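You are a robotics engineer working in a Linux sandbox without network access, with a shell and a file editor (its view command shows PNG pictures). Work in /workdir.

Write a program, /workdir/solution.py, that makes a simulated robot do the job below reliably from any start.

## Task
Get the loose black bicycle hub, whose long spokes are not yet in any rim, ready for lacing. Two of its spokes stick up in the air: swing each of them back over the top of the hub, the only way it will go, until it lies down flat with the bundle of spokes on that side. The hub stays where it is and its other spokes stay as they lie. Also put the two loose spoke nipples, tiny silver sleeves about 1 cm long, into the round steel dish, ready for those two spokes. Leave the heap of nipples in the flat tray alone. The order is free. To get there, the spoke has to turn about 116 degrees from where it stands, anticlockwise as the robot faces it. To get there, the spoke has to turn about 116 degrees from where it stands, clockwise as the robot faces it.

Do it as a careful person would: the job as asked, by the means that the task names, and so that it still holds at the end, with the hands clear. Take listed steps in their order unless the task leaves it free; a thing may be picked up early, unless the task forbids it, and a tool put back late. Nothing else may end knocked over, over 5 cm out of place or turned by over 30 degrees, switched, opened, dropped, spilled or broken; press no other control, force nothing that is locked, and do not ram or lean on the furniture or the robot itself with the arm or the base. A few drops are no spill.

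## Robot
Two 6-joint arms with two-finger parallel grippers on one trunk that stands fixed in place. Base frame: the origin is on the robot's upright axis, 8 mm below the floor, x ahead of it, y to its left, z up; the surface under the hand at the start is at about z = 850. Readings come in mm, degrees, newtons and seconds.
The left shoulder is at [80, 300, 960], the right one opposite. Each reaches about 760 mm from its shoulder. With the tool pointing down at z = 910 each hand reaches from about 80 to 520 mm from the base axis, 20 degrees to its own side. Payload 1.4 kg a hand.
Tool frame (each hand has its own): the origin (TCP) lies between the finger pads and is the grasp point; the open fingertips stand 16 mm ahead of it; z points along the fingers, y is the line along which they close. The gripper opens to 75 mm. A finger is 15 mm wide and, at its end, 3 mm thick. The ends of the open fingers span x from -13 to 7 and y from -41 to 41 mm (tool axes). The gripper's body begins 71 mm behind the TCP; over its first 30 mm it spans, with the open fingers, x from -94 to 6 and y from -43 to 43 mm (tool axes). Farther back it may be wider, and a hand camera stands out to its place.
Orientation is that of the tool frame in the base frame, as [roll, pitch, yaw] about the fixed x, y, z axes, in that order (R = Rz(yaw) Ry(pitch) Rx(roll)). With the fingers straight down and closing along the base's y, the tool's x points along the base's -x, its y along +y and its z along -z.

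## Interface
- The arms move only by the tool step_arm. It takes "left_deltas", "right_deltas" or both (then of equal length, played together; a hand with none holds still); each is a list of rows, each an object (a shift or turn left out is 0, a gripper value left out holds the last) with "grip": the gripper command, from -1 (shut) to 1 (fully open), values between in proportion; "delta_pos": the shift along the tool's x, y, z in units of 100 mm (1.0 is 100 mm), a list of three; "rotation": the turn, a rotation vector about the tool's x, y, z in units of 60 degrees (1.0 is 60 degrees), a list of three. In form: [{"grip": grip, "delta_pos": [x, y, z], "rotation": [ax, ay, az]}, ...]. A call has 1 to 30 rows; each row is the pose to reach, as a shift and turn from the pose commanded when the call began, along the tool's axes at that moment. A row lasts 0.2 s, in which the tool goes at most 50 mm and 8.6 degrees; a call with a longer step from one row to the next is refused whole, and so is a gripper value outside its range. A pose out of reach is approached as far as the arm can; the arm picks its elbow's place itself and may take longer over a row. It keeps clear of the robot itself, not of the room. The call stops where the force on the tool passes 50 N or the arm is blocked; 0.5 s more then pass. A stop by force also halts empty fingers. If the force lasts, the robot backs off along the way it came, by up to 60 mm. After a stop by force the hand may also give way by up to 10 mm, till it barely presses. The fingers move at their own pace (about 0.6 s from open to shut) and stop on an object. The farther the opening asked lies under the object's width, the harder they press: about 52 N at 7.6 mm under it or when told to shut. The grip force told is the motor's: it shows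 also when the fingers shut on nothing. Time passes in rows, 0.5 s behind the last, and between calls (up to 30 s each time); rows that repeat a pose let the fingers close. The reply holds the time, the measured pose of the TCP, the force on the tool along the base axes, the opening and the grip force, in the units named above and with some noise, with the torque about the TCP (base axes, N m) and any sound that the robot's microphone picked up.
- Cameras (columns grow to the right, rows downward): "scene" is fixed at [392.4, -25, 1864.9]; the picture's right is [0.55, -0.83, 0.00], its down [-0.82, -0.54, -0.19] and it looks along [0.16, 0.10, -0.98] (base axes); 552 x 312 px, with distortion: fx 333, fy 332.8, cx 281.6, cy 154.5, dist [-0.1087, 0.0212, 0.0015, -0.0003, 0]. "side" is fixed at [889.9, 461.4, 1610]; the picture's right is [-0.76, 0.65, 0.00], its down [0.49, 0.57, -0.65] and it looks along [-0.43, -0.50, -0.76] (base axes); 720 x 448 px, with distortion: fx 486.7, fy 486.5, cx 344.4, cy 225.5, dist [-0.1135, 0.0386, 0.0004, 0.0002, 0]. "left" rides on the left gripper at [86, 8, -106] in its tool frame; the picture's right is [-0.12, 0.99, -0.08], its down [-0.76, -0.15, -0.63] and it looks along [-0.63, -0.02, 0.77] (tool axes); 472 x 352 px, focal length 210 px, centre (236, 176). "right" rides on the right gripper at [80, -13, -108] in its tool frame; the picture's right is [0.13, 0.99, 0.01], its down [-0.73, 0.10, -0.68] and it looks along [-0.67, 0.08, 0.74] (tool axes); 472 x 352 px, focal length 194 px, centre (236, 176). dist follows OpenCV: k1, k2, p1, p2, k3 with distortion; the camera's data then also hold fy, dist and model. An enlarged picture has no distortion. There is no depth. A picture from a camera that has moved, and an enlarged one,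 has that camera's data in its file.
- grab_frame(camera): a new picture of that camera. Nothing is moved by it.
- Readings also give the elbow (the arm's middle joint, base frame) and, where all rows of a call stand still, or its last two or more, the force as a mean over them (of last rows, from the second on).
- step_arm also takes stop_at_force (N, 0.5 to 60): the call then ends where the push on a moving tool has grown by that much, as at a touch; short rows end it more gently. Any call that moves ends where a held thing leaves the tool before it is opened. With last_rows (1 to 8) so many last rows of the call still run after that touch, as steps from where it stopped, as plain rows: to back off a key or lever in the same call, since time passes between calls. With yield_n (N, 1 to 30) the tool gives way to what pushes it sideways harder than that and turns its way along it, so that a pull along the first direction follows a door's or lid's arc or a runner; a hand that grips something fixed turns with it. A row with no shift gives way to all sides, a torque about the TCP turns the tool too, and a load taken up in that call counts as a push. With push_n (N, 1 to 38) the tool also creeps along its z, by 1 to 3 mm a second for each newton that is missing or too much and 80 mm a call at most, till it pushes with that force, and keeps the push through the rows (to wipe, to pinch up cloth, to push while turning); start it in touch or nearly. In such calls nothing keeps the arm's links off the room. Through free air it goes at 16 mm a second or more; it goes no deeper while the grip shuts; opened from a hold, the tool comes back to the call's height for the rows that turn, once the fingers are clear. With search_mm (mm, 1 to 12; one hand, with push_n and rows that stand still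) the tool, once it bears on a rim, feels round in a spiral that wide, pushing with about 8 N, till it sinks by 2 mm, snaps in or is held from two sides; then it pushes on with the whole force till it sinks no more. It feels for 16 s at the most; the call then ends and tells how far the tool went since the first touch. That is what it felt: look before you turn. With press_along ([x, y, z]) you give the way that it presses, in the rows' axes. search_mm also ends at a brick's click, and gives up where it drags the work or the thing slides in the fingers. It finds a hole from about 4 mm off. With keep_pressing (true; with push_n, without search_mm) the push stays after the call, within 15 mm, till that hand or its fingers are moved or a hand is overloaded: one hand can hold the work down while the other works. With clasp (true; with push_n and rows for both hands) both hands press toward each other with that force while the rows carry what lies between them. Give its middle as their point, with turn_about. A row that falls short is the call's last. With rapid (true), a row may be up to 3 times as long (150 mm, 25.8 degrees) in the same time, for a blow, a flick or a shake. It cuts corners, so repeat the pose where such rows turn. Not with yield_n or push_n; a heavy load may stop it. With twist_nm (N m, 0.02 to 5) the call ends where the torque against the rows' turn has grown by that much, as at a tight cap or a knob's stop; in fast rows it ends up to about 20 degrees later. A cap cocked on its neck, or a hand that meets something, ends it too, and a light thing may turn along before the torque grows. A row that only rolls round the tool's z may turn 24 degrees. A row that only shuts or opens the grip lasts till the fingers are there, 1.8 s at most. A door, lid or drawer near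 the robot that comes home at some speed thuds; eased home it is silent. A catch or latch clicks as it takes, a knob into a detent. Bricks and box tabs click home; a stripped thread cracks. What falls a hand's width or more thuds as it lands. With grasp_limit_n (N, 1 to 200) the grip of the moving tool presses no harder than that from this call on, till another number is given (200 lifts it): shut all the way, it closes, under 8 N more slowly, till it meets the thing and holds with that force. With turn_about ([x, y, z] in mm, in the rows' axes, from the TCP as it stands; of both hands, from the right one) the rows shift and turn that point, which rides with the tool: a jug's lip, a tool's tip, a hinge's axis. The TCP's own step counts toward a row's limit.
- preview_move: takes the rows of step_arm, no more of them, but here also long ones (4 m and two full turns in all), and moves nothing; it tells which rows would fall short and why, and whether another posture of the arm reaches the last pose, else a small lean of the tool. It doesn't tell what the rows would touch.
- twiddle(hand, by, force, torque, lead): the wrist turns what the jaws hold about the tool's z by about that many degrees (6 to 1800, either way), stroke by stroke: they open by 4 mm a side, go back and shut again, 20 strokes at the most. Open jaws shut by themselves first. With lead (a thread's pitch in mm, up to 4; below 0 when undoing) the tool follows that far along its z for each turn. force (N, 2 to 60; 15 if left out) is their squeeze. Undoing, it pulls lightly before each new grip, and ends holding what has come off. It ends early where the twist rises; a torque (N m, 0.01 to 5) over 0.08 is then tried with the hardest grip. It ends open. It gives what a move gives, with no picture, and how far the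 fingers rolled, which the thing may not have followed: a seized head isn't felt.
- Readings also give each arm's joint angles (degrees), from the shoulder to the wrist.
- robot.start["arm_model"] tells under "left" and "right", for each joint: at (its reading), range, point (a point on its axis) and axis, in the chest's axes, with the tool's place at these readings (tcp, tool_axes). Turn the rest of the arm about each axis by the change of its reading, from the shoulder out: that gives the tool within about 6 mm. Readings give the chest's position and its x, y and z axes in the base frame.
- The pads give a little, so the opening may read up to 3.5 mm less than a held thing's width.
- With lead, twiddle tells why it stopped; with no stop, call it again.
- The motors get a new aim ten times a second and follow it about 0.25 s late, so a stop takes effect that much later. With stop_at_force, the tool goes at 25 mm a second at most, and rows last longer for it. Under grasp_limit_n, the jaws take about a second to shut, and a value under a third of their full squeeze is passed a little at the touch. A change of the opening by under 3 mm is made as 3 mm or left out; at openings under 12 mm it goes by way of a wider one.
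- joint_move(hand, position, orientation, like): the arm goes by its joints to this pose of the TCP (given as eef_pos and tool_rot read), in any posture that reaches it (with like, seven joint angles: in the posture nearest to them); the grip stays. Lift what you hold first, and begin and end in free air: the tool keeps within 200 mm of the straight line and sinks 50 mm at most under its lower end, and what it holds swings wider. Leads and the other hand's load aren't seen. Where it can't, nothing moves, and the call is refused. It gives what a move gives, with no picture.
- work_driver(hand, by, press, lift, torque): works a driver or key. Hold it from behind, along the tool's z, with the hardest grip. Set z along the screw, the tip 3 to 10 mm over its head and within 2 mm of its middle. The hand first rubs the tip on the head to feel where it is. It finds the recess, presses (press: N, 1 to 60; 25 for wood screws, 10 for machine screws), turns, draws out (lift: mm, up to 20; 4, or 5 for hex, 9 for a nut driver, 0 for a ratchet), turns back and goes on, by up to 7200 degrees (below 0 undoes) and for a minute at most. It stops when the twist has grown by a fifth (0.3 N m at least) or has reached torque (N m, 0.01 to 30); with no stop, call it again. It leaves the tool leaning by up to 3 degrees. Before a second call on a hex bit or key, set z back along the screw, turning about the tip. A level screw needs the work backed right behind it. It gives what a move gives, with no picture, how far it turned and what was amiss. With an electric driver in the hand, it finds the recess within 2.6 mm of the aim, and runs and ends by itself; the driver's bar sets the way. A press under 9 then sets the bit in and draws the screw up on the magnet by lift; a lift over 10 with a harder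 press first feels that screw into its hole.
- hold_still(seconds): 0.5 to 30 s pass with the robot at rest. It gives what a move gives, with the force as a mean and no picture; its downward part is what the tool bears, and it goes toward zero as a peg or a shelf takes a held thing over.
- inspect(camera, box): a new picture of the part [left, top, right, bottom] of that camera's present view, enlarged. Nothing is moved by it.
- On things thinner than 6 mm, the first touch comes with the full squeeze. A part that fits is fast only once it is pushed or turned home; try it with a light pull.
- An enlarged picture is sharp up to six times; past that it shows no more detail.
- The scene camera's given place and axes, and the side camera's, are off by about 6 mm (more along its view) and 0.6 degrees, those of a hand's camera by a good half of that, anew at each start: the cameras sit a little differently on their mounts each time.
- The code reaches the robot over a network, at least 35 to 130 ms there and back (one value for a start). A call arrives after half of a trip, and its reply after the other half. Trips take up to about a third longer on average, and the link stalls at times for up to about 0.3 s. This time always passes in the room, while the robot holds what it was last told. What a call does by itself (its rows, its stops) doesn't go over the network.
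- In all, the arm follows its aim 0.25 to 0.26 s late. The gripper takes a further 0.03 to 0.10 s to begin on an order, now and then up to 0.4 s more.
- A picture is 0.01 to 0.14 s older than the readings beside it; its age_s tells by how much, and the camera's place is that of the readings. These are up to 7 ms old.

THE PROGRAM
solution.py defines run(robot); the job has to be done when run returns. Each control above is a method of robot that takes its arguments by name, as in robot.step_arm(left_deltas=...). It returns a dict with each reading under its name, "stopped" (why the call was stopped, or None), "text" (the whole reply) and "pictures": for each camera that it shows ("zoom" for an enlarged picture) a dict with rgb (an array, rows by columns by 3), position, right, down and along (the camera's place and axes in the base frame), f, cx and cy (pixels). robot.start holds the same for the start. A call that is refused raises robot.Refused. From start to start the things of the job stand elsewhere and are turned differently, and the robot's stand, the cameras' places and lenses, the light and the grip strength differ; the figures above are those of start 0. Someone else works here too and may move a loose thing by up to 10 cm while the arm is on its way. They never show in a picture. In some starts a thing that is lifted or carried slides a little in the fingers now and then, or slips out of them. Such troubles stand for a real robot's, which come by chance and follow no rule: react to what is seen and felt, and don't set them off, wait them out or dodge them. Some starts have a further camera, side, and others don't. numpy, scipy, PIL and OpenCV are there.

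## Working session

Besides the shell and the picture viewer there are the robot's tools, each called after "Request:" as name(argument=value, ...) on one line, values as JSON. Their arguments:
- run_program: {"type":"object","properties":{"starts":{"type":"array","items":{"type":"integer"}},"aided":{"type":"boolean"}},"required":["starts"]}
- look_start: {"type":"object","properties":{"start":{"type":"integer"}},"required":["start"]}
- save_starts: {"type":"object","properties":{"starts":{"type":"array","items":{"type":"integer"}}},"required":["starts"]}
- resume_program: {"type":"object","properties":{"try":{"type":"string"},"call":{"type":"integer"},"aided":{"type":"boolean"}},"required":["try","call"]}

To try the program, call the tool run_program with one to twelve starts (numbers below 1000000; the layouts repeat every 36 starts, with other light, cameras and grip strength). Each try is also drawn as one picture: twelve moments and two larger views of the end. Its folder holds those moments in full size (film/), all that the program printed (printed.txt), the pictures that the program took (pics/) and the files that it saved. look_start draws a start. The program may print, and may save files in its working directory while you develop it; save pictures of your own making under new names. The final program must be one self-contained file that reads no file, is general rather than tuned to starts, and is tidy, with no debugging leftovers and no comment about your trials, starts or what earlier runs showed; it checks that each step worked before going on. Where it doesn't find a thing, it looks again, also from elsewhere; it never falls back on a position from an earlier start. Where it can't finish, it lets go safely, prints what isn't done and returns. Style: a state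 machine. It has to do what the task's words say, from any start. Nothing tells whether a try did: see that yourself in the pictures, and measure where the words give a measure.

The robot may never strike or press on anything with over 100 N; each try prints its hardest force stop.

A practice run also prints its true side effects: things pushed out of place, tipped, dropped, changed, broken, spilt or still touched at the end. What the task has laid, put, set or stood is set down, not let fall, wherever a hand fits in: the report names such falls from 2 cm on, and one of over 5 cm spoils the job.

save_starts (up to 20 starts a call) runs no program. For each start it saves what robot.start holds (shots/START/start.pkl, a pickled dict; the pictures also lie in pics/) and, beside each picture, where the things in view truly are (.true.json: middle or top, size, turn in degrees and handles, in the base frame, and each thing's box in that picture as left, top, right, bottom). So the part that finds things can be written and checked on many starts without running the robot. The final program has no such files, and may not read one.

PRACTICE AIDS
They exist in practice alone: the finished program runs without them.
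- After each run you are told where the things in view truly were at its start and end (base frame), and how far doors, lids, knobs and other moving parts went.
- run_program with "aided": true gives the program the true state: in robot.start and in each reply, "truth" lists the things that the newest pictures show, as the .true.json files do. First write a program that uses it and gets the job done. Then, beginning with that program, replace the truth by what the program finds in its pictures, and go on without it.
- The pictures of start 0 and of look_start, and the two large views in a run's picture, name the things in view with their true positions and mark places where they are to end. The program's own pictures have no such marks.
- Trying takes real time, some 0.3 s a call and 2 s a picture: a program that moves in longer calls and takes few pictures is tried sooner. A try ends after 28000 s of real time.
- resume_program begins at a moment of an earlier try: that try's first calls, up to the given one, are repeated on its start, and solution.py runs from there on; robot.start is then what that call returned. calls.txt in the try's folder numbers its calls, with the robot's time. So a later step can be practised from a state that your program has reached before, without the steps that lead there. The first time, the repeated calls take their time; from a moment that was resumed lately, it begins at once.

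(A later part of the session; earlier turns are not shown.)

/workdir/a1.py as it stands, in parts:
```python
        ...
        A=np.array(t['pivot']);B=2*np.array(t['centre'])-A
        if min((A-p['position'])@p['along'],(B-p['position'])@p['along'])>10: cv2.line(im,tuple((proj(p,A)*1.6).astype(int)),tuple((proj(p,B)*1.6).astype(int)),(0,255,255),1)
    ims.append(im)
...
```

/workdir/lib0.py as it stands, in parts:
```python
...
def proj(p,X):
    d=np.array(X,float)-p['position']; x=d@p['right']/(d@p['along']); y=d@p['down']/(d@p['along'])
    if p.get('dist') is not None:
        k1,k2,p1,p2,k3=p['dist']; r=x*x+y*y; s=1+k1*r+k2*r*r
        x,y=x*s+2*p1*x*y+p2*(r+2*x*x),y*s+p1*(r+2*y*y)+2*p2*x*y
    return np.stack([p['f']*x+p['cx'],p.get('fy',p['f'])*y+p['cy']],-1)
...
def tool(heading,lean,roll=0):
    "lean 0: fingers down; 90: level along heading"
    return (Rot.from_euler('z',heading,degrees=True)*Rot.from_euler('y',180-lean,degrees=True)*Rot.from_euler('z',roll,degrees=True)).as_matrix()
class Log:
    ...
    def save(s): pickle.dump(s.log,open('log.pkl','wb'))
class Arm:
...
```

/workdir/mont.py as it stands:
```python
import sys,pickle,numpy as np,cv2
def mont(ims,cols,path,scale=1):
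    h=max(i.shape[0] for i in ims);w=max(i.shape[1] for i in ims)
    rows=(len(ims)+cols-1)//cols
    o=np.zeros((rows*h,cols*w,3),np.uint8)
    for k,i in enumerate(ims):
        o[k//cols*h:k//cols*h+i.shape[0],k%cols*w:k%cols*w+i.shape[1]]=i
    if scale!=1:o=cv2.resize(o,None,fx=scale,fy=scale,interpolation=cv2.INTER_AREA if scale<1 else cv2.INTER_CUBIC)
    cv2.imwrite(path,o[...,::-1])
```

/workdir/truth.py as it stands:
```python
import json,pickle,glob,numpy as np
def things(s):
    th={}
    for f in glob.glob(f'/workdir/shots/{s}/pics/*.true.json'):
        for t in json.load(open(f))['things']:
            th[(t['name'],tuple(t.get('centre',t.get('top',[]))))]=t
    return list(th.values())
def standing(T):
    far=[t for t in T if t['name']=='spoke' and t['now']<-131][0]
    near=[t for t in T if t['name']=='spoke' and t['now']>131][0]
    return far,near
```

View /workdir/v/a.png

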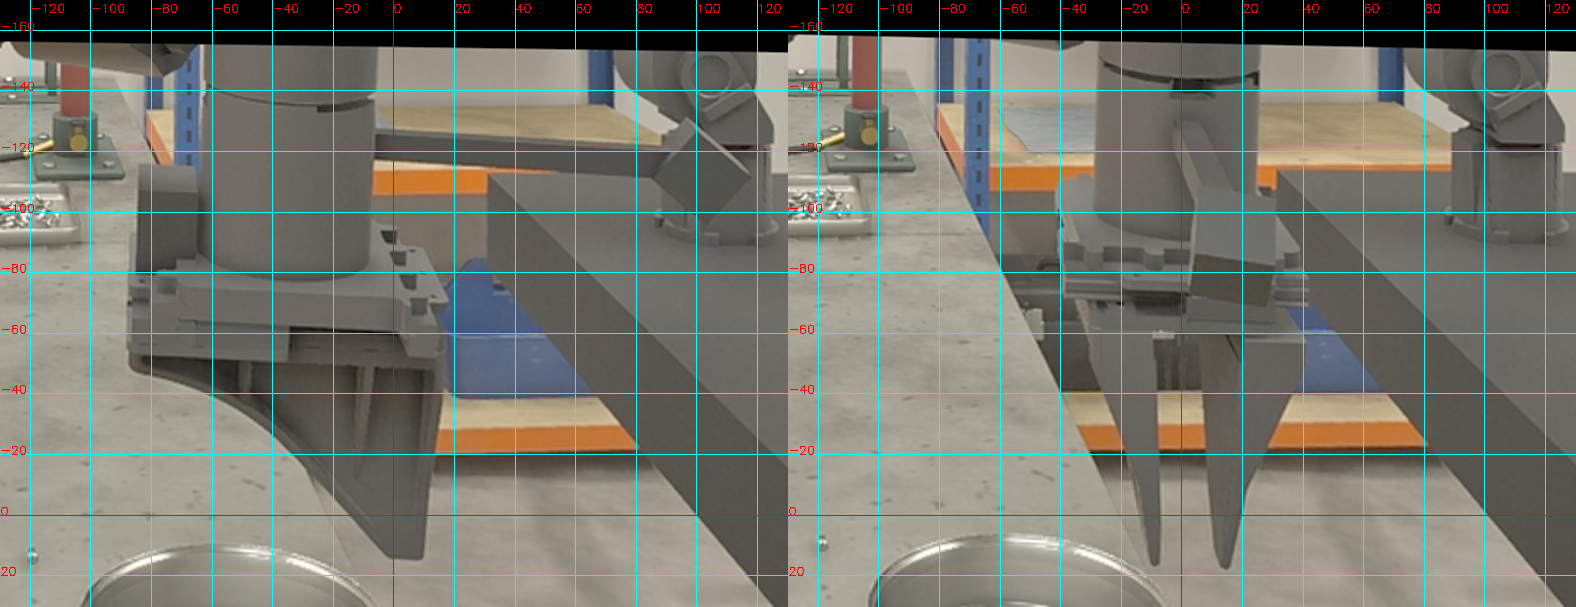

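View /workdir/v/b.png

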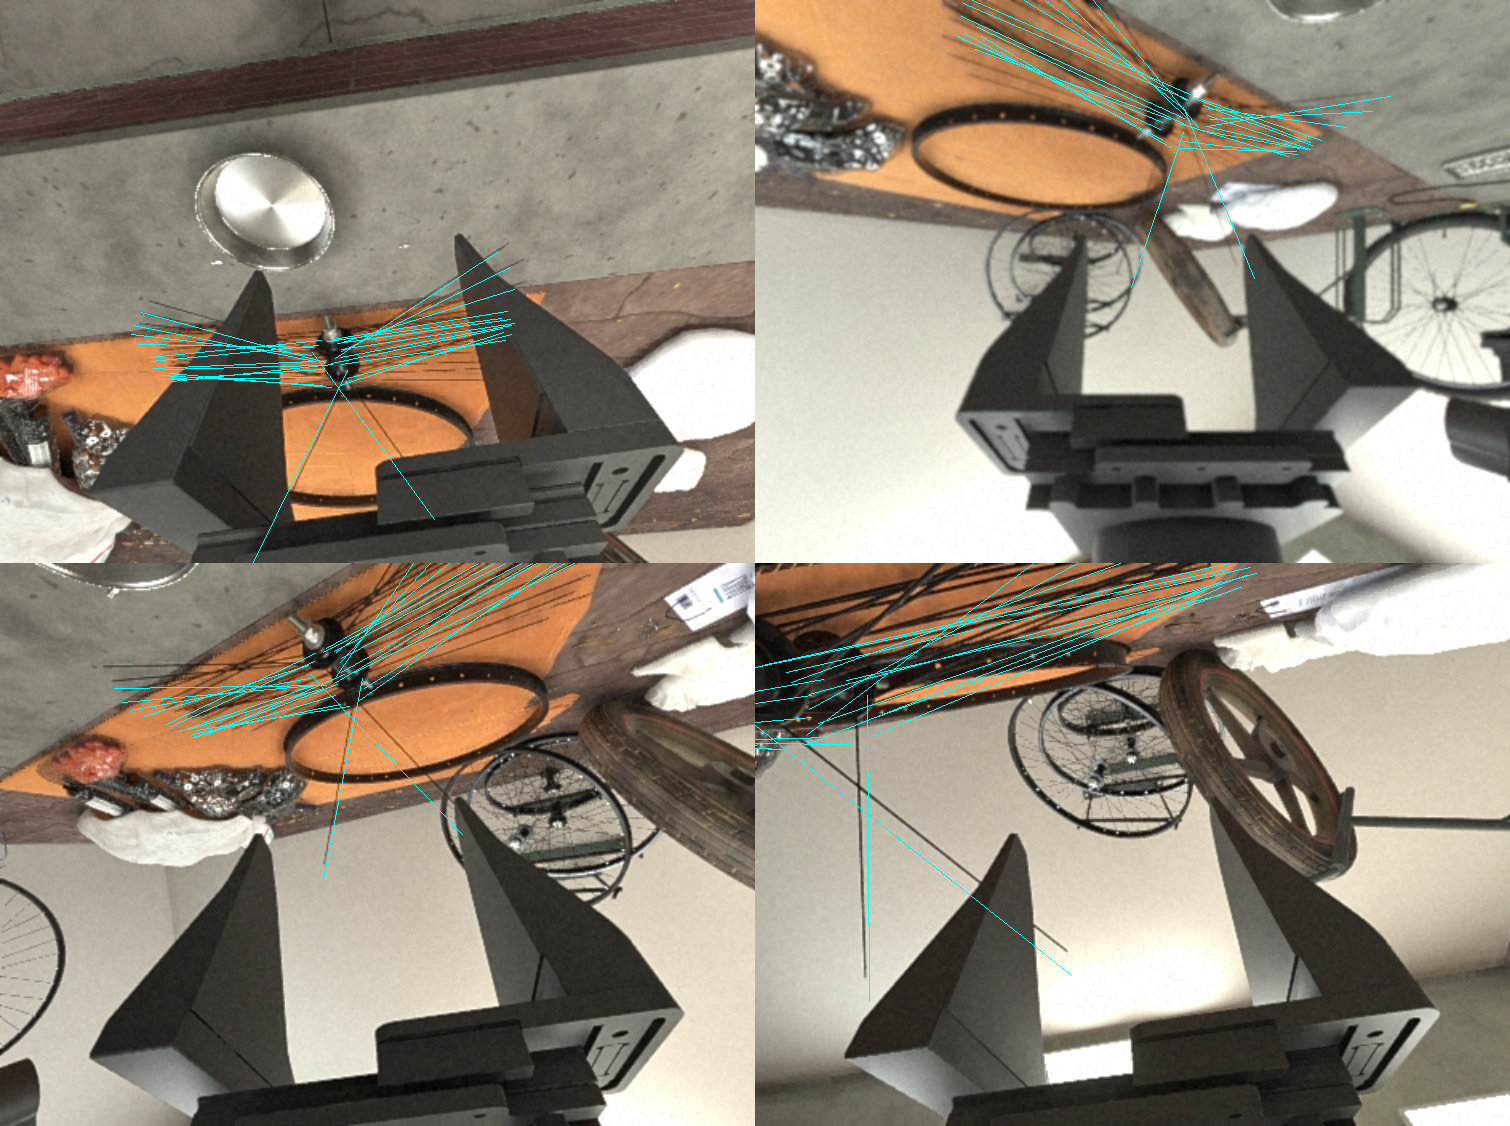

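```bash
cd /workdir
cat > hub0.py <<'E'
import numpy as np, cv2
from scipy.spatial.transform import Rotation as Rot
SPOKE=280.
ROWS=[(-33.8,10,[-19.1,-26.2,-20.3,-15.4,-11.1,-6.6,-1.2,-1.8,-10.1]),
      (-28.8,30,[3.9,5.1,5.1,3.5,None,0.45,0.5,1.7,2.8]),
      (28.8,20,[-3.5,-4.9,-5.0,-4.1,-2.7,-2.0,-0.2,-0.6,None]),
      (33.8,0,[10,15,20,20,15,10,2,2,6])]
def model(rows=ROWS,phis=(31.9,-21.7)):
    out=[]
    for x,a0,spl in rows:
        for i,s in enumerate(spl):
            if s is None: continue
            a=np.radians(a0+40*i); side=1 if np.cos(a+.01)>0 else -1
            p=np.array([x,23.6*np.cos(a),23.6*np.sin(a)])
            dx=SPOKE*np.sin(np.radians(s)); dz=(-28 if x+dx>-75 else -32)-p[2]
            out.append([p,p+[dx,side*np.sqrt(SPOKE**2-dx*dx-dz*dz),dz]])
    for (x,a,dx),phi in zip(((-28.8,190,10),(28.8,340,-10)),phis):
        a=np.radians(a);phi=np.radians(phi);p=np.array([x,23.6*np.cos(a),23.6*np.sin(a)])
        out.append([p,p+[dx,SPOKE*np.sin(phi),SPOKE*np.cos(phi)]])
    return np.array(out)
def truepose(T):
    "fit (o,yaw,k) to truth spokes"
    from scipy.optimize import least_squares
    sp=[t for t in T if t['name']=='spoke' and abs(t['now'])>=0]
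    far=[t for t in sp if t['now']<-131][0]; near=[t for t in sp if t['now']>131][0]
    k=np.mean([np.linalg.norm(np.subtract(t['centre'],t['pivot'])) for t in sp])/140
    x=np.r_[(np.array(far['pivot'])+near['pivot'])/2+[0,0,6*k],np.arctan2(-far['axis'][1],-far['axis'][0]),k]
    M=model(); M=np.stack([M[:,0],M.mean(1)],1); M=np.r_[M[:25],M[34:]]
    O=np.array([[t['pivot'],t['centre']] for t in sp])
    W=lambda x:x[:3]+x[4]*M@Rot.from_euler('z',x[3]).as_matrix().T
    d=np.linalg.norm(W(x)[None]-O[:,None],axis=(2,3)); j=d.argmin(1); ok=d.min(1)<5
    return least_squares(lambda x:(W(x)[j]-O)[ok].ravel(),x).x
E
cat > a2.py <<'E'
from lib0 import *
from truth import *
from hub0 import *
from mont import mont
L=pickle.load(open('runs/003_start0/log.pkl','rb'))
x=truepose(things(0)); print(x)
p=L[1]['pictures']['zoom']; R=Rot.from_euler('z',x[3]).as_matrix()
u,v=np.meshgrid(np.arange(-330,330,.45),np.arange(-180,180,.45))
X=x[:3]+x[4]*np.stack([v,u,-28+0*u],-1)@R.T
uv=proj(p,X).astype(np.float32); im=cv2.remap(p['rgb'],uv[...,0],uv[...,1],cv2.INTER_CUBIC)
for i,(a,b) in enumerate(model()[:34]): cv2.circle(im,(int((b[1]+330)/.45),int((b[0]+180)/.45)),3,(0,255,255) if i<25 else (255,0,0),1)
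mont([im],1,'v/a.png')
E
python3 a2.py
```

```text
[ 7.25144573e+02  4.28420293e+01  8.84500901e+02 -5.34373232e-02
  1.03369308e+00]
```

View /workdir/v/a.png

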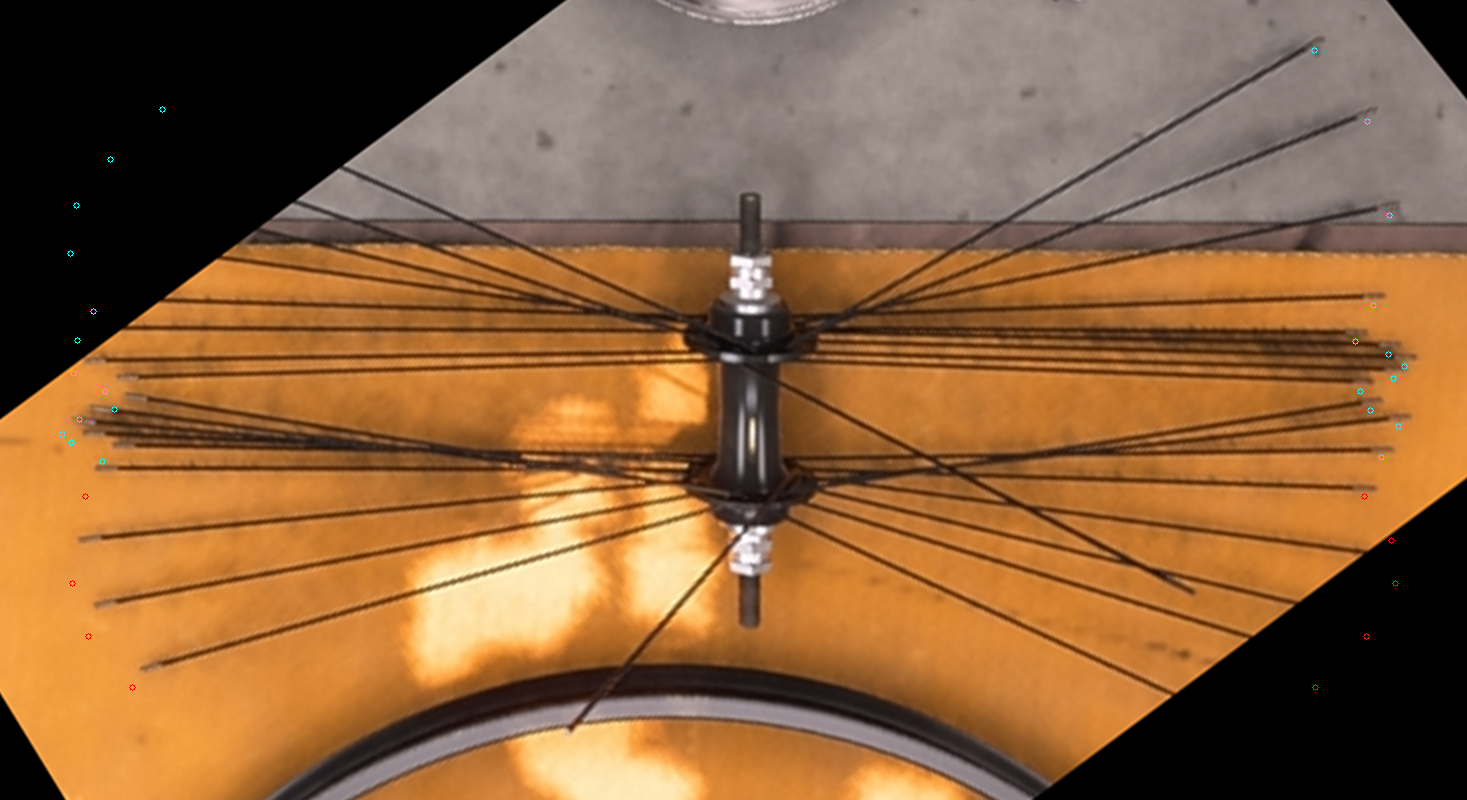

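```bash
cd /workdir; mkdir -p src; cat > src/10_base.py <<'E'
"""Lay the two standing spokes of a loose hub flat and put two loose nipples into the steel dish.

Lengths are in mm and angles in degrees. Poses are 4 x 4 matrices.
"""
import itertools

import cv2
import numpy as np
from scipy.ndimage import maximum_filter
from scipy.optimize import least_squares
from scipy.spatial.transform import Rotation


# ---------------------------------------------------------------- geometry

UP = np.array([0.0, 0.0, 1.0])


def unit(v):
    v = np.asarray(v, float)
    return v / np.linalg.norm(v, axis=-1, keepdims=True)


def sin(angle):
    return np.sin(np.radians(angle))


def cos(angle):
    return np.cos(np.radians(angle))


def atan2(y, x):
    return np.degrees(np.arctan2(y, x))


def wrap(angle):
    return (angle + 180.0) % 360.0 - 180.0


def level(heading):
    """The level unit vector with this heading."""
    return np.stack([cos(heading), sin(heading), np.zeros_like(heading, float)], -1)


def turn(rotvec):
    return Rotation.from_rotvec(rotvec, degrees=True).as_matrix()


def rotvec(rotation):
    return Rotation.from_matrix(rotation).as_rotvec(degrees=True)


def pose_of(rotation, position):
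    rotation, position = np.asarray(rotation), np.asarray(position)
    pose = np.zeros(np.broadcast_shapes(rotation.shape[:-2], position.shape[:-1]) + (4, 4))
    pose[..., :3, :3], pose[..., :3, 3], pose[..., 3, 3] = rotation, position, 1.0
    return pose


def inverse(pose):
    return np.linalg.inv(pose)


def apply(pose, points):
    """Points carried by one pose, or by each of many."""
    points = np.asarray(points, float)
    shift = pose[:3, 3] if pose.ndim == 2 else pose[:, None, :3, 3]
    return points @ np.swapaxes(pose[..., :3, :3], -1, -2) + shift


def shifted(pose, shift):
    return pose_of(pose[..., :3, :3], pose[..., :3, 3] + shift)


def nudged(pose, step):
    """The pose turned about its own origin by step[:3] and shifted by step[3:]."""
    step = np.asarray(step, float)
    return pose_of(turn(step[..., :3]) @ pose[..., :3, :3], pose[..., :3, 3] + step[..., 3:])


def step_between(start, end):
    """The step that nudges one pose into another."""
    return np.r_[rotvec(end[:3, :3] @ start[:3, :3].T), end[:3, 3] - start[:3, 3]]


def box_corners(xs, ys, zs):
    return np.array(list(itertools.product(xs, ys, zs)), float)


def circle(centre, radius, count=24):
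    return centre + radius * level(np.arange(count) * 360.0 / count)


# ---------------------------------------------------------------- pictures

TIP = 16.0  # how far the fingertips stand ahead of the TCP
FINGER_SECTIONS = (  # z, least x, greatest x and thickness of a finger, in the tool frame
    (16, -7, 5, 3), (0, -17, 6, 7), (-20, -35, 7, 15), (-40, -62, 8, 26), (-52, -94, 8, 34), (-71, -94, 8, 34))


def gripper_parts(gap):
    """The gripper as convex pieces, each given by its corners in the tool frame."""
    parts = [box_corners((-94, 8), (-45, 45), (-62, -85)), box_corners((-94, -12), (-32, 32), (-85, -150))]
    for side in (-1, 1):
        rings = [box_corners((x0, x1), (side * gap / 2, side * (gap / 2 + thick)), (z,))
                 for z, x0, x1, thick in FINGER_SECTIONS]
        parts += [np.vstack(pair) for pair in zip(rings, rings[1:])]
    return parts


def blur(image, sigma):
    return cv2.GaussianBlur(image, (0, 0), sigma)


def disc(diameter):
    size = max(3, int(diameter) | 1)
    return cv2.getStructuringElement(cv2.MORPH_ELLIPSE, (size, size))


def sample(image, pixels):
    """The image's values at an array of pixels; zero outside it."""
    flat = np.clip(pixels, -9, 9999).astype(np.float32).reshape(-1, 2)
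    grid = np.resize(flat, (len(flat) // 1024 + 1, 1024, 2))
    values = cv2.remap(image, grid, None, cv2.INTER_LINEAR).reshape((-1,) + image.shape[2:])
    return values[:len(flat)].reshape(pixels.shape[:-1] + image.shape[2:])


def peaks(image, spacing, count):
    """The pixels of the highest local maxima."""
    rows, cols = np.nonzero((image == maximum_filter(image, int(spacing) | 1)) & (image > 0))
    order = np.argsort(-image[rows, cols])[:count]
    return np.stack([cols[order], rows[order]], -1).astype(float)


class View:
    """A picture with its camera; `free` marks the pixels that the robot does not hide."""

    def __init__(self, camera, picture):
        self.camera = camera
        self.rgb = np.asarray(picture["rgb"], np.float32)
        self.size = np.array(self.rgb.shape[1::-1])
        axes = np.array([picture["right"], picture["down"], picture["along"]], float).T
        self.pose = pose_of(Rotation.from_matrix(axes).as_matrix(), picture["position"])
        self.f = float(picture["f"])
        self.centre = np.array([picture["cx"], picture["cy"]], float) - 0.5
        self.radial = picture["dist"][:2] if picture.get("dist") is not None else None
        self.free = np.ones(self.rgb.shape[:2], np.uint8)

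    @property
    def origin(self):
        return self.pose[:3, 3]

    def _bulge(self, plane):
        if self.radial is None:
            return 1.0
        r2 = np.minimum((plane ** 2).sum(-1, keepdims=True), 1.5)
        return 1.0 + r2 * (self.radial[0] + r2 * self.radial[1])

    def pixels(self, points):
        """Where points given in the camera's own frame show."""
        plane = points[..., :2] / np.maximum(points[..., 2:], 1.0)
        return self.centre + self.f * plane * self._bulge(plane)

    def project(self, points):
        return self.pixels(apply(inverse(self.pose), points))

    def rays(self, pixels):
        plane = seen = (np.asarray(pixels, float) - self.centre) / self.f
        for _ in range(4):
            plane = seen / self._bulge(plane)
        return unit(np.concatenate([plane, np.ones_like(plane[..., :1])], -1)) @ self.pose[:3, :3].T

    def on_level(self, pixels, height):
        """Where these pixels lie on the level plane at this height."""
        rays = self.rays(pixels)
        return self.origin + rays * (height - self.origin[2]) / np.minimum(rays[..., 2:], -1e-3)

    def px_per_mm(self, point):
        return self.f / max((point - self.origin) @ self.pose[:3, 2], 1.0)

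    def sees(self, points):
        ahead = (np.asarray(points) - self.origin) @ self.pose[:3, 2] > 20
        return ahead & (sample(self.free.astype(np.float32), self.project(points)) > 0.99)

    def hide(self, corners):
        """Mark what lies behind a convex body with these corners as hidden."""
        own = apply(inverse(self.pose), corners)
        if own[:, 2].max() > 10:
            own[:, 2] = np.maximum(own[:, 2], 10)
            cv2.fillConvexPoly(self.free, cv2.convexHull(np.int32(self.pixels(own).round())), 0)

E
cat > src/20_hub.py <<'E'

# ---------------------------------------------------------------- finding the hub
# Hub frame: the origin is the middle of the axle, x runs along the axle and z points up.
# The hub's sizes are nominal; its true scale is measured.

SPOKE_LENGTH = 280.0
SPOKE_THICKNESS = 2.0
HOLE_RADIUS = 23.6
FLANGE_RADIUS = 29.0
AXLE_HEIGHT = 33.0  # above the bench; the hub rests on a cloth
HOLE_ROWS = (  # x of the spoke heads, angle of the first hole, and how far each lying spoke splays along x
    (-33.8, 10, (-19.1, -26.2, -20.3, -15.4, -11.1, -6.6, -1.2, -1.8, -10.1)),
    (-28.8, 230, (0.4, 0.5, 1.7, 2.8, 3.9, 5.1, 5.1, 3.5)),
    (28.8, 20, (-3.5, -4.9, -5.0, -4.1, -2.7, -2.0, -0.2, -0.6)),
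    (33.8, 0, (14.8, 20.1, 28.0, 19.2, 13.1, 6.9, 0.4, 2.0, 8.0)))
WORKSPACE = np.array([[200.0, -650.0, 620.0], [900.0, 650.0, 1000.0]])


def hole(x, angle):
    return np.array([x, HOLE_RADIUS * cos(angle), HOLE_RADIUS * sin(angle)])


def lying_spokes():
    """Head and tip of each spoke of the two bundles."""
    for x, first, splays in HOLE_ROWS:
        for i, splay in enumerate(splays):
            head = hole(x, first + 40 * i)
            along = SPOKE_LENGTH * sin(splay)
            drop = 1.0 - FLANGE_RADIUS - head[2]
            out = np.sqrt(SPOKE_LENGTH ** 2 - along ** 2 - drop ** 2)
            yield head, head + [along, out if head[1] > 1 else -out, drop]


class Spoke:
    """A spoke that sticks up. Its angle counts from upright toward the hub's y."""

    def __init__(self, x, hole_angle, standing):
        self.head = hole(x, hole_angle)
        self.standing = standing
        self.side = np.sign(self.head[1])
        self.flat = self.side * (90 + atan2(self.head[2] + FLANGE_RADIUS - 1.0, SPOKE_LENGTH))

    def direction(self, angle):
        inward = np.full_like(angle, -0.036 * np.sign(self.head[0]), float)
        return unit(np.stack([inward, sin(angle), cos(angle)], -1))

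    def point(self, angle, reach):
        return self.head + np.asarray(reach, float)[..., None] * self.direction(angle)


BUNDLES = np.array(list(lying_spokes()))
SPOKES = (Spoke(-28.8, 190, 31.9), Spoke(28.8, 340, -21.7))
HUB_BODY = np.array([[x, r * cos(a), r * sin(a)] for x, r in ((-70, 11), (-34, 30), (34, 30), (70, 11))
                     for a in range(0, 360, 30)])


def along_lines(lines, shares):
    return (lines[:, :1] + (lines[:, 1:] - lines[:, :1]) * np.asarray(shares)[:, None]).reshape(-1, 3)


def darkness(view, width):
    """By what share each pixel is darker than its surroundings, in stripes up to this wide."""
    grey = blur(view.rgb[..., :2].mean(-1), 0.5) + 12.0
    dark = 1.0 - grey / cv2.morphologyEx(grey, cv2.MORPH_CLOSE, disc(width))
    return dark * cv2.erode(view.free, disc(5))


class HubMatcher:
    """Fits the hub's outline of thin dark spokes to one picture.

    A placing is the hub's pose in the camera's frame, at the hub's nominal size.
    """

    def __init__(self, view, distance, lines):
        self.view, self.lines = view, lines
        self.zoom = view.f / distance
        self.thin = darkness(view, max(5, 9 * self.zoom))
        self.thick = blur(darkness(view, min(75 * self.zoom, 61)), max(1.0, 6 * self.zoom))
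        dx, dy = (cv2.Sobel(blur(self.thin, max(0.5, 0.6 * self.zoom)), -1, *order) / 8 for order in ((1, 0), (0, 1)))
        strength = dx * dx + dy * dy + (0.03 / max(1.0, self.zoom)) ** 2
        self.grain = np.dstack([(dy * dy - dx * dx) / strength, -2 * dx * dy / strength])

    def guesses_anywhere(self):
        """Placings of a level hub on each dark spot that has thin lines round it."""
        view = self.view
        spots = peaks(self.thick * blur(np.linalg.norm(self.grain, axis=-1), 60 * self.zoom), 25 * self.zoom, 40)
        offsets = (view.rays(spots)[:, None] * np.geomspace(200, 2000, 32)[:, None]).reshape(-1, 3)
        fits = np.zeros(len(offsets), bool)
        for scale in (0.85, 1.0, 1.15):
            places = view.origin + scale * offsets
            fits |= ((places > WORKSPACE[0]) & (places < WORKSPACE[1])).all(-1)
        poses = pose_of(turn(np.arange(-90, 90, 6)[:, None] * UP)[:, None], view.origin + offsets[fits])
        return inverse(view.pose) @ poses.reshape(-1, 4, 4)

    def _rough_scores(self, placings, grain):
        """How well the picture's grain runs along the spokes, with a dark body between them."""
        view, lines = self.view, self.lines
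        pixels = view.pixels(apply(placings, along_lines(lines, (0.25, 0.5, 0.72, 0.92, 1.2))))
        pixels = pixels.reshape(len(placings), len(lines), -1, 2)
        run = unit(pixels[:, :, 2] - pixels[:, :, 1] + 1e-6)
        doubled = np.stack([run[..., 0] ** 2 - run[..., 1] ** 2, 2 * run[..., 0] * run[..., 1]], -1)
        agreement = (sample(grain, pixels) * doubled[:, :, None]).sum(-1).mean(1)
        body = sample(self.thick, view.pixels(apply(placings, [[-30, 0, 0], [0, 0, 0], [30, 0, 0]]))).mean(-1)
        return agreement @ [0.25, 0.25, 0.25, 0.25, -0.3] + 0.25 * body

    def _shortlist(self, placings, count):
        """The best few placings that differ from each other, improved by random search."""
        rng = np.random.default_rng(0)
        grain = blur(self.grain, max(1.0, 7 * self.zoom))
        scores = np.concatenate([self._rough_scores(placings[i:i + 2000], grain)
                                 for i in range(0, len(placings), 2000)])
        marks = self.view.pixels(apply(placings, [[0, -280, 0], [0, 280, 0], [0, 0, 0]]))
        for _ in range(count):
            index = scores.argmax()
            best = placings[index]
            scores[np.linalg.norm(marks - marks[index], axis=-1).max(-1) < 30 * self.zoom] = -9
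            for spread in (1.0, 0.7, 0.4):
                steps = rng.normal(size=(200, 6)) * spread * [2.5, 2.5, 2.5, 8, 8, 0]
                steps[:, 3:] += rng.normal(size=(200, 1)) * spread * 0.04 * best[:3, 3]
                elite = np.argsort(-self._rough_scores(nudged(best, steps), grain))[:10]
                best = nudged(best, steps[elite].mean(0))
            yield best

    def _refine(self, placing, coarseness, rounds):
        """Gauss-Newton steps that make a drawing of the spokes agree with the picture."""
        view = self.view
        spacing = max(1.0, coarseness * self.zoom)
        points = along_lines(self.lines, np.linspace(0.1, 0.97, int(np.clip(400 * self.zoom / spacing, 40, 300))))
        pixels = view.pixels(apply(placing, points))
        low, high = np.maximum(pixels.min(0) - 8 * spacing, 0), np.minimum(pixels.max(0) + 8 * spacing, view.size - 1)
        width, height = ((high - low) / spacing).astype(int)
        if min(width, height) < 12:
            return placing, 0.0
        grid = low + spacing * np.dstack(np.meshgrid(np.arange(width), np.arange(height)))

        def cover(pose):
            own = apply(pose, points).reshape(len(self.lines), -1, 3)
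            at = (view.pixels(own) - low) / spacing
            ink = np.linalg.norm(np.gradient(at, axis=1), axis=-1) * SPOKE_THICKNESS * view.f / spacing
            inside = (own[..., 2] > 30) & ((at >= 0) & (at < [width - 1, height - 1])).all(-1)
            at, ink = at[inside], ink[inside] / own[..., 2][inside]
            cell = at.astype(int)
            (a, b), index = (at - cell).T, cell @ [1, width]
            shares = np.r_[ink * (1 - a) * (1 - b), ink * a * (1 - b), ink * (1 - a) * b, ink * a * b]
            sums = np.bincount(np.r_[index, index + 1, index + width, index + width + 1], shares, width * height)
            return 1 - np.exp(-blur(sums.reshape(height, width).astype(np.float32), 0.7))

        def band(image):
            return blur(image, 0.8) - blur(image, 3.0)

        region = cv2.dilate(np.uint8(cover(placing) > 0.02), disc(7))
        cv2.fillConvexPoly(region, cv2.convexHull(np.int32((view.pixels(apply(placing, HUB_BODY)) - low) / spacing)), 0)
        region = region * cv2.erode(sample(view.free, grid), disc(5)) > 0
        if region.sum() < 100:
            return placing, 0.0
        seen = unit(band(sample(blur(self.thin, 0.5 * spacing), grid))[region] + 1e-9)

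        def drawn(pose):
            return unit(band(cover(pose))[region] + 1e-9)

        mm = 0.3 * spacing / self.zoom
        probes = np.diag([0.4 * mm] * 3 + [mm] * 3)
        probes[5, 3:] = placing[:3, 3] * mm / 150
        now = drawn(placing)
        for _ in range(rounds):
            slopes = np.array([drawn(nudged(placing, probe)) - now for probe in probes])
            normal = slopes @ slopes.T
            step = np.linalg.solve(normal + (0.002 * np.trace(normal) + 1e-12) * np.eye(6),
                                   slopes @ (seen - now * (now @ seen))) @ probes
            trials = [(drawn(pose), pose) for pose in (nudged(placing, gain * step) for gain in (1, 2.5, 6))]
            then, pose = max(trials, key=lambda trial: trial[0] @ seen)
            if (then - now) @ seen < 2e-4:
                break
            now, placing = then, pose
        return placing, float(now @ seen)

    def best(self, placings, tries=5):
        """The placing that fits best, starting from these guesses, and its correlation with the picture."""
        found = (np.eye(4), 0.0)
        for placing in self._shortlist(placings, tries) if len(placings) else ():
            for coarseness in (6.0, 3.0, 1.5):
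                placing, score = self._refine(placing, coarseness, 12)
            if score > found[1]:
                found = (placing, score)
            if score > 0.75:
                break
        return found

E
cat > dev.py <<'E'
import glob,pickle,time,sys
for f in sorted(glob.glob('/workdir/src/[0-8]*.py')): exec(compile(open(f).read(),f,'exec'))
from truth import things
from hub0 import truepose
from mont import mont
np.set_printoptions(precision=1,suppress=True,linewidth=220)
def start(s): return pickle.load(open(f'/workdir/shots/{s}/start.pkl','rb'))
def hubpose(s):
    x=truepose(things(s%36)); return pose_of(turn(UP*np.degrees(x[3])),x[:3]),x[4]
ALL=np.r_[BUNDLES,[[s.head,s.point(s.standing,280.)] for s in SPOKES]]
def toolpose(r,h): return pose_of(Rotation.from_euler('xyz',r[h+'_tool_rot'],degrees=True).as_matrix(),r[h+'_eef_pos'])
def mkview(cam,p,r):
    v=View(cam,p)
    for h in ('left','right'):
        for part in gripper_parts(r[h+'_finger_gap']): v.hide(apply(toolpose(r,h),part))
    return v
def draw(v,pl,lines=ALL,z=1):
    im=cv2.resize(np.uint8(v.rgb*(0.6+0.4*v.free[...,None])),None,fx=z,fy=z)
    for u in v.pixels(apply(pl,along_lines(lines,np.linspace(0,1,12)))): cv2.circle(im,tuple(np.int32(np.clip((u+.5)*z,-99,9999))),0,(0,255,255),-1)
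    return im
E
cat > t1.py <<'E'
from dev import *
bad=[]
for s in range(40):
    st=start(s); H,k=hubpose(s); o=f'{s:2d}'
    for cam in ('scene','side'):
        v=mkview(cam,st['pictures'][cam],st); t=time.time()
        m=HubMatcher(v,np.linalg.norm(v.origin-[600,0,820]),ALL); pl,sc=m.best(m.guesses_anywhere())
        P=pl.copy();P[:3,3]*=k; e=step_between(v.pose,H@inverse(P))
        o+=f' | {cam} {sc:.2f} r{np.linalg.norm(e[:3]):5.1f} p{np.linalg.norm(e[3:]):4.0f} {time.time()-t:.1f}s'
        if sc<.6: bad.append(cv2.resize(draw(v,pl),(552,320)))
    print(o)
if bad: mont(bad[:9],3,'v/a.png')
E
python3 t1.py
```

```text
 0 | scene 0.71 r  0.6 p  12 0.6s | side 0.88 r  0.9 p  19 0.3s
 1 | scene 0.86 r  0.5 p   8 0.3s | side 0.83 r  0.8 p  12 0.3s
 2 | scene 0.74 r  0.7 p  28 0.6s | side 0.82 r  0.6 p  16 0.3s
 3 | scene 0.71 r  0.8 p  12 0.6s | side 0.82 r  0.4 p  10 0.2s
 4 | scene 0.82 r  0.5 p  12 0.3s | side 0.84 r  0.9 p  12 0.4s
 5 | scene 0.79 r  1.1 p   9 0.3s | side 0.82 r  0.5 p   8 0.3s
 6 | scene 0.70 r  1.0 p  27 0.6s | side 0.82 r  0.4 p   8 0.5s
 7 | scene 0.84 r  0.7 p   7 0.5s | side 0.85 r  0.4 p   3 0.4s
 8 | scene 0.79 r  0.7 p  19 0.3s | side 0.84 r  0.4 p  10 0.2s
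 9 | scene 0.82 r  1.0 p  24 0.6s | side 0.49 r 13.5 p 217 1.4s
10 | scene 0.70 r  3.4 p  69 0.7s | side 0.85 r  0.6 p   4 0.4s
11 | scene 0.81 r  0.3 p  10 0.2s | side 0.81 r  0.6 p  10 0.4s
12 | scene 0.74 r  0.3 p  24 0.7s | side 0.86 r  0.2 p   7 0.4s
13 | scene 0.81 r  0.8 p  16 0.7s | side 0.80 r  0.2 p   2 0.8s
14 | scene 0.85 r  0.2 p  11 0.3s | side 0.84 r  0.5 p   5 0.6s
15 | scene 0.69 r  2.0 p  31 0.9s | side 0.83 r  1.0 p  20 0.2s
16 | scene 0.73 r  0.4 p  20 0.6s | side 0.81 r  0.7 p  12 0.4s
17 | scene 0.83 r  3.1 p  65 0.3s | side 0.83 r  0.9 p  12 0.3s
18 | scene 0.82 r  1.3 p  25 0.3s | side 0.84 r  0.3 p   3 0.4s
19 | scene 0.69 r  0.3 p  14 0.6s | side 0.85 r  0.3 p  16 0.3s
20 | scene 0.77 r  0.1 p  10 0.3s | side 0.83 r  0.4 p  17 0.3s
21 | scene 0.84 r  0.5 p  17 0.5s | side 0.88 r  0.7 p  11 0.4s
22 | scene 0.81 r  1.1 p   5 0.4s | side 0.73 r  0.6 p  12 0.9s
23 | scene 0.82 r  0.7 p  14 0.2s | side 0.82 r  0.8 p  12 0.5s
24 | scene 0.85 r  0.7 p  12 0.3s | side 0.85 r  0.4 p   8 0.6s
25 | scene 0.72 r  1.4 p  35 0.8s | side 0.84 r  0.6 p   6 0.5s
26 | scene 0.76 r  0.5 p  15 0.4s | side 0.86 r  0.8 p   5 0.5s
27 | scene 0.84 r  0.4 p   7 0.5s | side 0.80 r  0.4 p  23 0.3s
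28 | scene 0.82 r  1.0 p  11 0.7s | side 0.80 r  0.8 p  15 0.6s
29 | scene 0.81 r  1.7 p  29 0.2s | side 0.82 r  0.9 p   8 0.4s
30 | scene 0.82 r  1.5 p  13 0.3s | side 0.85 r  0.8 p   6 1.1s
31 | scene 0.71 r  0.4 p  19 0.6s | side 0.83 r  0.2 p   8 0.3s
32 | scene 0.73 r  1.0 p  13 1.0s | side 0.82 r  0.4 p  10 0.3s
33 | scene 0.64 r  1.0 p   4 0.8s | side 0.24 r 19.2 p 234 1.8s
34 | scene 0.65 r  0.7 p  23 0.8s | side 0.86 r  0.3 p   5 0.3s
35 | scene 0.83 r  1.1 p  19 0.2s | side 0.81 r  0.4 p  15 0.3s
36 | scene 0.80 r  0.4 p  20 0.5s | side 0.84 r  0.7 p  11 0.6s
37 | scene 0.81 r  1.0 p   4 0.4s | side 0.85 r  0.7 p  13 0.6s
38 | scene 0.66 r  0.3 p  29 0.7s | side 0.85 r  0.7 p  21 0.2s
39 | scene 0.84 r  0.6 p   6 0.5s | side 0.87 r  0.6 p  11 0.3s
```

```bash
cd /workdir; cat >> dev.py <<'E'
def frames(path):
    last={}
    for i,(n,k,r) in enumerate(pickle.load(open(path+'/log.pkl','rb'))):
        if n=='note': continue
        last.update(r)
        for c,p in r.get('pictures',{}).items(): yield i,k.get('camera',c),p,dict(last)
def handerr(v,r,H,k,lines=ALL):
    g=inverse(v.pose)@H; g[:3,3]/=k
    rng=np.random.default_rng(0); G=pose_of(turn(rng.normal(size=(3000,3))*3),rng.normal(size=(3000,3))*6)@g
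    m=HubMatcher(v,np.linalg.norm(g[:3,3]),lines); pl,sc=m.best(G,4)
    P=pl.copy();P[:3,3]*=k; T=toolpose(r,v.camera); Tt=H@inverse(P)@inverse(v.pose)@T
    return pl,sc,step_between(T,Tt),T
E
cat > t2.py <<'E'
from dev import *
H,k=hubpose(1)
for i,cam,p,r in frames('runs/004_start1'):
    if cam in('left','right'):
        v=mkview(cam,p,r); pl,sc,e,T=handerr(v,r,H,k)
        if sc>.55: print(i,cam,f'{sc:.2f}',e,'tool',T[:3,:3].T@e[:3],T[:3,:3].T@e[3:],np.array(r[cam+'_joint angles']).round())
for s in range(2,40):
    st=start(s); H,k=hubpose(s)
    if k>.95: continue
    for cam in ('left','right'):
        v=mkview(cam,st['pictures'][cam],st); pl,sc,e,T=handerr(v,st,H,k)
        if sc>.7: print(s,cam,f'{sc:.2f}',e)
E
python3 t2.py
```

```text
0 left 0.65 [-2.9 -1.7 -1.9  3.4  6.4 -3.5] tool [ 2.8 -1.7  1.9] [-3.4  6.4  3.5] [31. 15.  0. 84. 81. 90. 31.]
11 right 0.59 [ 2.9 -1.   2.7 -2.5  4.6  6. ] tool [-3.  -1.  -2.7] [ 2.5  4.7 -6. ] [25. 22.  0. 95. 62. 90. 25.]
14 right 0.72 [ 3.7 -1.4  3.8 -6.3 -2.4 10.3] tool [-1.4  3.6 -3.8] [ -2.5  -6.4 -10.2] [ 20.  12.   0. 111.  58.  90. 110.]
17 right 0.73 [ 3.1 -1.1  3.3 -6.4  0.7 12.2] tool [-1.1  3.  -3.4] [  0.6  -6.5 -12.1] [ 20.  12.   0. 111.  58.  90. 110.]
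20 right 0.74 [ 3.8 -0.4  3.2  0.8 -3.6  2.4] tool [ 0.4 -3.8 -3.2] [ 3.6 -0.9 -2.4] [ 34.  20.   0. 101.  60.  90. -56.]
23 right 0.64 [ 3.7 -1.   4.   8.2  2.9 -2.9] tool [-3.7 -1.  -4. ] [-8.2  2.8  2.9] [24. 23.  0. 96. 62. 90. 24.]
25 right 0.64 [  1.4  -2.9   4.9  -4.7 -11.    6.6] tool [-3.5 -3.2 -3.4] [  1.7  -8.  -10.9] [ 24.  -8.   0. 116.  27.  89.  -1.]
39 right 0.63 [  1.6  -3.1   4.8  -1.9 -13.6   4.7] tool [-3.5 -3.5 -3.3] [  1.9 -11.6  -8.5] [ 24.  -8.   0. 118.  26.  90.  -1.]
42 left 0.76 [-1.1 -2.2 -0.6  5.4 -5.   8. ] tool [ 0.5 -2.4  0.4] [-10.6  -2.4  -0.8] [ 23.  -8.   0. 116.  27.  89.  -1.]
56 left 0.75 [-1.  -2.1 -0.4  5.1 -4.4  8.8] tool [ 0.3 -2.3  0.3] [-10.7  -1.9  -1.8] [ 23.  -8.   0. 118.  26.  89.  -1.]
2 left 0.75 [-1.2 -0.6  0.5  9.1  1.2 -0.3]
4 right 0.71 [ -0.5   0.5  -0.9  -9.  -13.   14.8]
7 left 0.74 [ 1.7 -1.2 -1.   8.3  0.1  4.2]
8 right 0.74 [-0.3 -2.  -1.6  5.6 12.4  6. ]
9 right 0.78 [-2.3  3.1 -0.7  2.1 -7.7  6.2]
12 right 0.76 [ 1.8  1.8 -2.2 -3.7 -1.3  7.9]
13 right 0.75 [-0.8  0.3 -0.5  4.4 -6.6 10.8]
14 left 0.72 [-4.9 -1.9 -3.3 -1.6  3.6 -1.1]
17 left 0.76 [-1.1 -1.1  2.2 -1.1 -4.3 -4. ]
17 right 0.70 [ -2.5   5.2   4.4  27.  -31.3  27.4]
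18 right 0.77 [-1.9  0.4 -0.2  5.6  2.7  6.3]
25 left 0.76 [ 2.1  2.6  2.5  6.5 -1.3 -4. ]
25 right 0.78 [-1.4  4.9 -0.2 -1.9 -0.5 14.2]
26 left 0.75 [ 0.1 -0.7  2.  -0.3  0.7  2.4]
26 right 0.80 [ 2.2  0.3 -2.1  0.5 10.6  8.1]
27 right 0.74 [ 3.6  0.7 -4.1 -1.1 15.  15.1]
37 right 0.79 [ 3.3 -0.8  2.6 -1.1  2.9  9.6]
38 right 0.77 [ 3.3  2.   3.5  6.5  6.3 -1.5]
```

```bash
cd /workdir; cat > src/50_kin.py <<'E'

# ---------------------------------------------------------------- the arms

def dot(a, b):
    return (a * b).sum(-1)


def tool_axes(forward, closing):
    """The tool's rotation with its fingers along `forward`, closing as nearly as may be along `closing`."""
    z = unit(forward)
    x = unit(np.cross(closing, z))
    return np.stack(np.broadcast_arrays(x, np.cross(z, x), z), -1)


def pointing(heading, dip):
    """The direction with this heading that points `dip` below the level."""
    return level(heading) * cos(dip)[..., None] - UP * sin(dip)[..., None]


class Linkage:
    """Closed-form posture of an arm: a turntable, three parallel hinges, a sideways hinge and a roll."""

    def __init__(self, model, chest):
        used = np.linalg.norm(model["axis"], axis=1) > 0.5
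        points = apply(chest, model["point"])[used]
        axes = np.array(model["axis"])[used] @ chest[:3, :3].T
        home = chest @ pose_of(np.transpose(model["tool_axes"]), model["tcp"])
        knuckle = points[5] + axes[5] * dot(points[4] - points[5], axes[5])
        self.foot = np.r_[points[0, :2], points[1, 2]]
        self.lengths = np.linalg.norm(np.diff([self.foot, *points[1:4], knuckle], axis=0), axis=1)
        self.knuckle = apply(inverse(home), knuckle)
        angles, _, own_axes, _ = self.posture(home)
        travel = np.array(model["range"])[used] - np.array(model["at"])[used, None]
        self.limits = np.sort(angles[:, None] + np.sign(dot(axes, own_axes))[:, None] * travel)

    def posture(self, pose):
        """Joint angles, points and axes for a tool pose or many, and how much farther the arm could stretch."""
        offset, upper, fore, link = self.lengths
        x, z = pose[..., :3, 0], pose[..., :3, 2]
        knuckle = pose[..., :3, :3] @ self.knuckle + pose[..., :3, 3]
        heading = atan2(knuckle[..., 1] - self.foot[1], knuckle[..., 0] - self.foot[0])
        out, across = level(heading), level(heading + 90)
        hinge = unit(np.cross(across, z))
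        along = np.cross(hinge, across)
        shoulder, wrist = self.foot + offset * out, knuckle - link * along
        span = np.linalg.norm(wrist - shoulder, axis=-1)
        bend = np.degrees(np.arccos(np.clip((span ** 2 - upper ** 2 - fore ** 2) / (2 * upper * fore), -1, 1)))
        lift = (atan2(dot(wrist - shoulder, out), (wrist - shoulder)[..., 2])
                - atan2(fore * sin(bend), upper + fore * cos(bend)))
        pitch = 90 + atan2(-along[..., 2], dot(along, out))
        angles = [heading, lift, bend, pitch - lift - bend, atan2(dot(z, across), dot(z, along)),
                  atan2(dot(np.cross(hinge, x), z), dot(hinge, x))]
        points = [shoulder - offset * out, shoulder, shoulder + upper * pointing(heading, lift - 90),
                  wrist, knuckle, knuckle]
        axes = [np.cross(out, across), across, across, across, -hinge, z]
        return np.stack(angles, -1), np.stack(points, -2), np.stack(axes, -2), upper + fore - span

    def margin(self, pose):
        """How far the arm is from its nearest limit, in degrees of a joint or mm of stretch."""
        angles, _, _, stretch = self.posture(pose)
        return np.minimum(np.minimum(angles - self.limits[:, 0], self.limits[:, 1] - angles).min(-1), stretch)

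    def jacobian(self, pose):
        """The tool's step (see `nudged`) for one degree of each joint, a column for each."""
        _, points, axes, _ = self.posture(pose)
        return np.hstack([axes, np.radians(np.cross(axes, pose[:3, 3] - points))]).T

E
cat > e2.py <<'E'
def run(robot):
    rb=Log(robot); A={h:Arm(rb,h) for h in ('left','right')}
    st=robot.start; chest=pose_of(np.transpose(st['chest axes']),st['chest position'])
    K={h:Linkage(st['arm_model'][h],chest) for h in A}
    far=[t for t in st['truth'] if t['name']=='spoke' and t['now']<-131][0]; near=[t for t in st['truth'] if t['name']=='spoke' and t['now']>131][0]
    hub=(np.array(far['pivot'])+near['pivot'])/2; rng=np.random.default_rng(1)
    def go(a,T,**k):
        a.go(T[:3,3],T[:3,:3],**k); rb.log.append(('note',{'h':a.h,'cmd':pose_of(a.cR,a.cp),'got':pose_of(*a.pose()[::-1]),'F':rb.last[a.h+'_ft_force'],'q':rb.last[a.h+'_joint angles']},{}))
    try:
        for h,sg in (('left',1),('right',-1)):
            A[h].go(A[h].cp+[-30,0,40],grip=0); A[h].go([280,sg*330,1020],tool(0,10))
        for h,sg in (('left',1),('right',-1)):
            a=A[h]; n=0
            while n<22:
                cam=hub+[rng.uniform(-380,-170),rng.uniform(-250,250),rng.uniform(90,330)]
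                d=unit(hub-cam); R=tool_axes(d,[0,1,0])@turn([0,0,rng.uniform(-90,90)])@turn([rng.uniform(-15,15),rng.uniform(12,28),0])
                T=pose_of(R,cam-R@[83,0,-107])
                c=apply(T,np.vstack(gripper_parts(0)+[[[-125,0,-170]]]))
                if K[h].margin(T)<8 or c[:,0].max()>hub[0]-90 or c[:,2].min()<hub[2]+60 or cam[0]<260: continue
                n+=1; go(a,T); rb.grab_frame(camera=h)
            T=pose_of(tool(0,0),[380,sg*150,hub[2]+90]); go(a,T)
            for ax in range(3):
                for s in (3,3,3,3,3,-2,-2,-2,-2,-2,-2,-2,-2,1):
                    T=shifted(T,np.eye(3)[ax]*s); go(a,T)
            a.go([280,sg*330,1020],tool(0,10))
    finally: rb.save()
E
cat src/10_base.py src/50_kin.py lib0.py e2.py > solution.py
```

```text
(no output)
```

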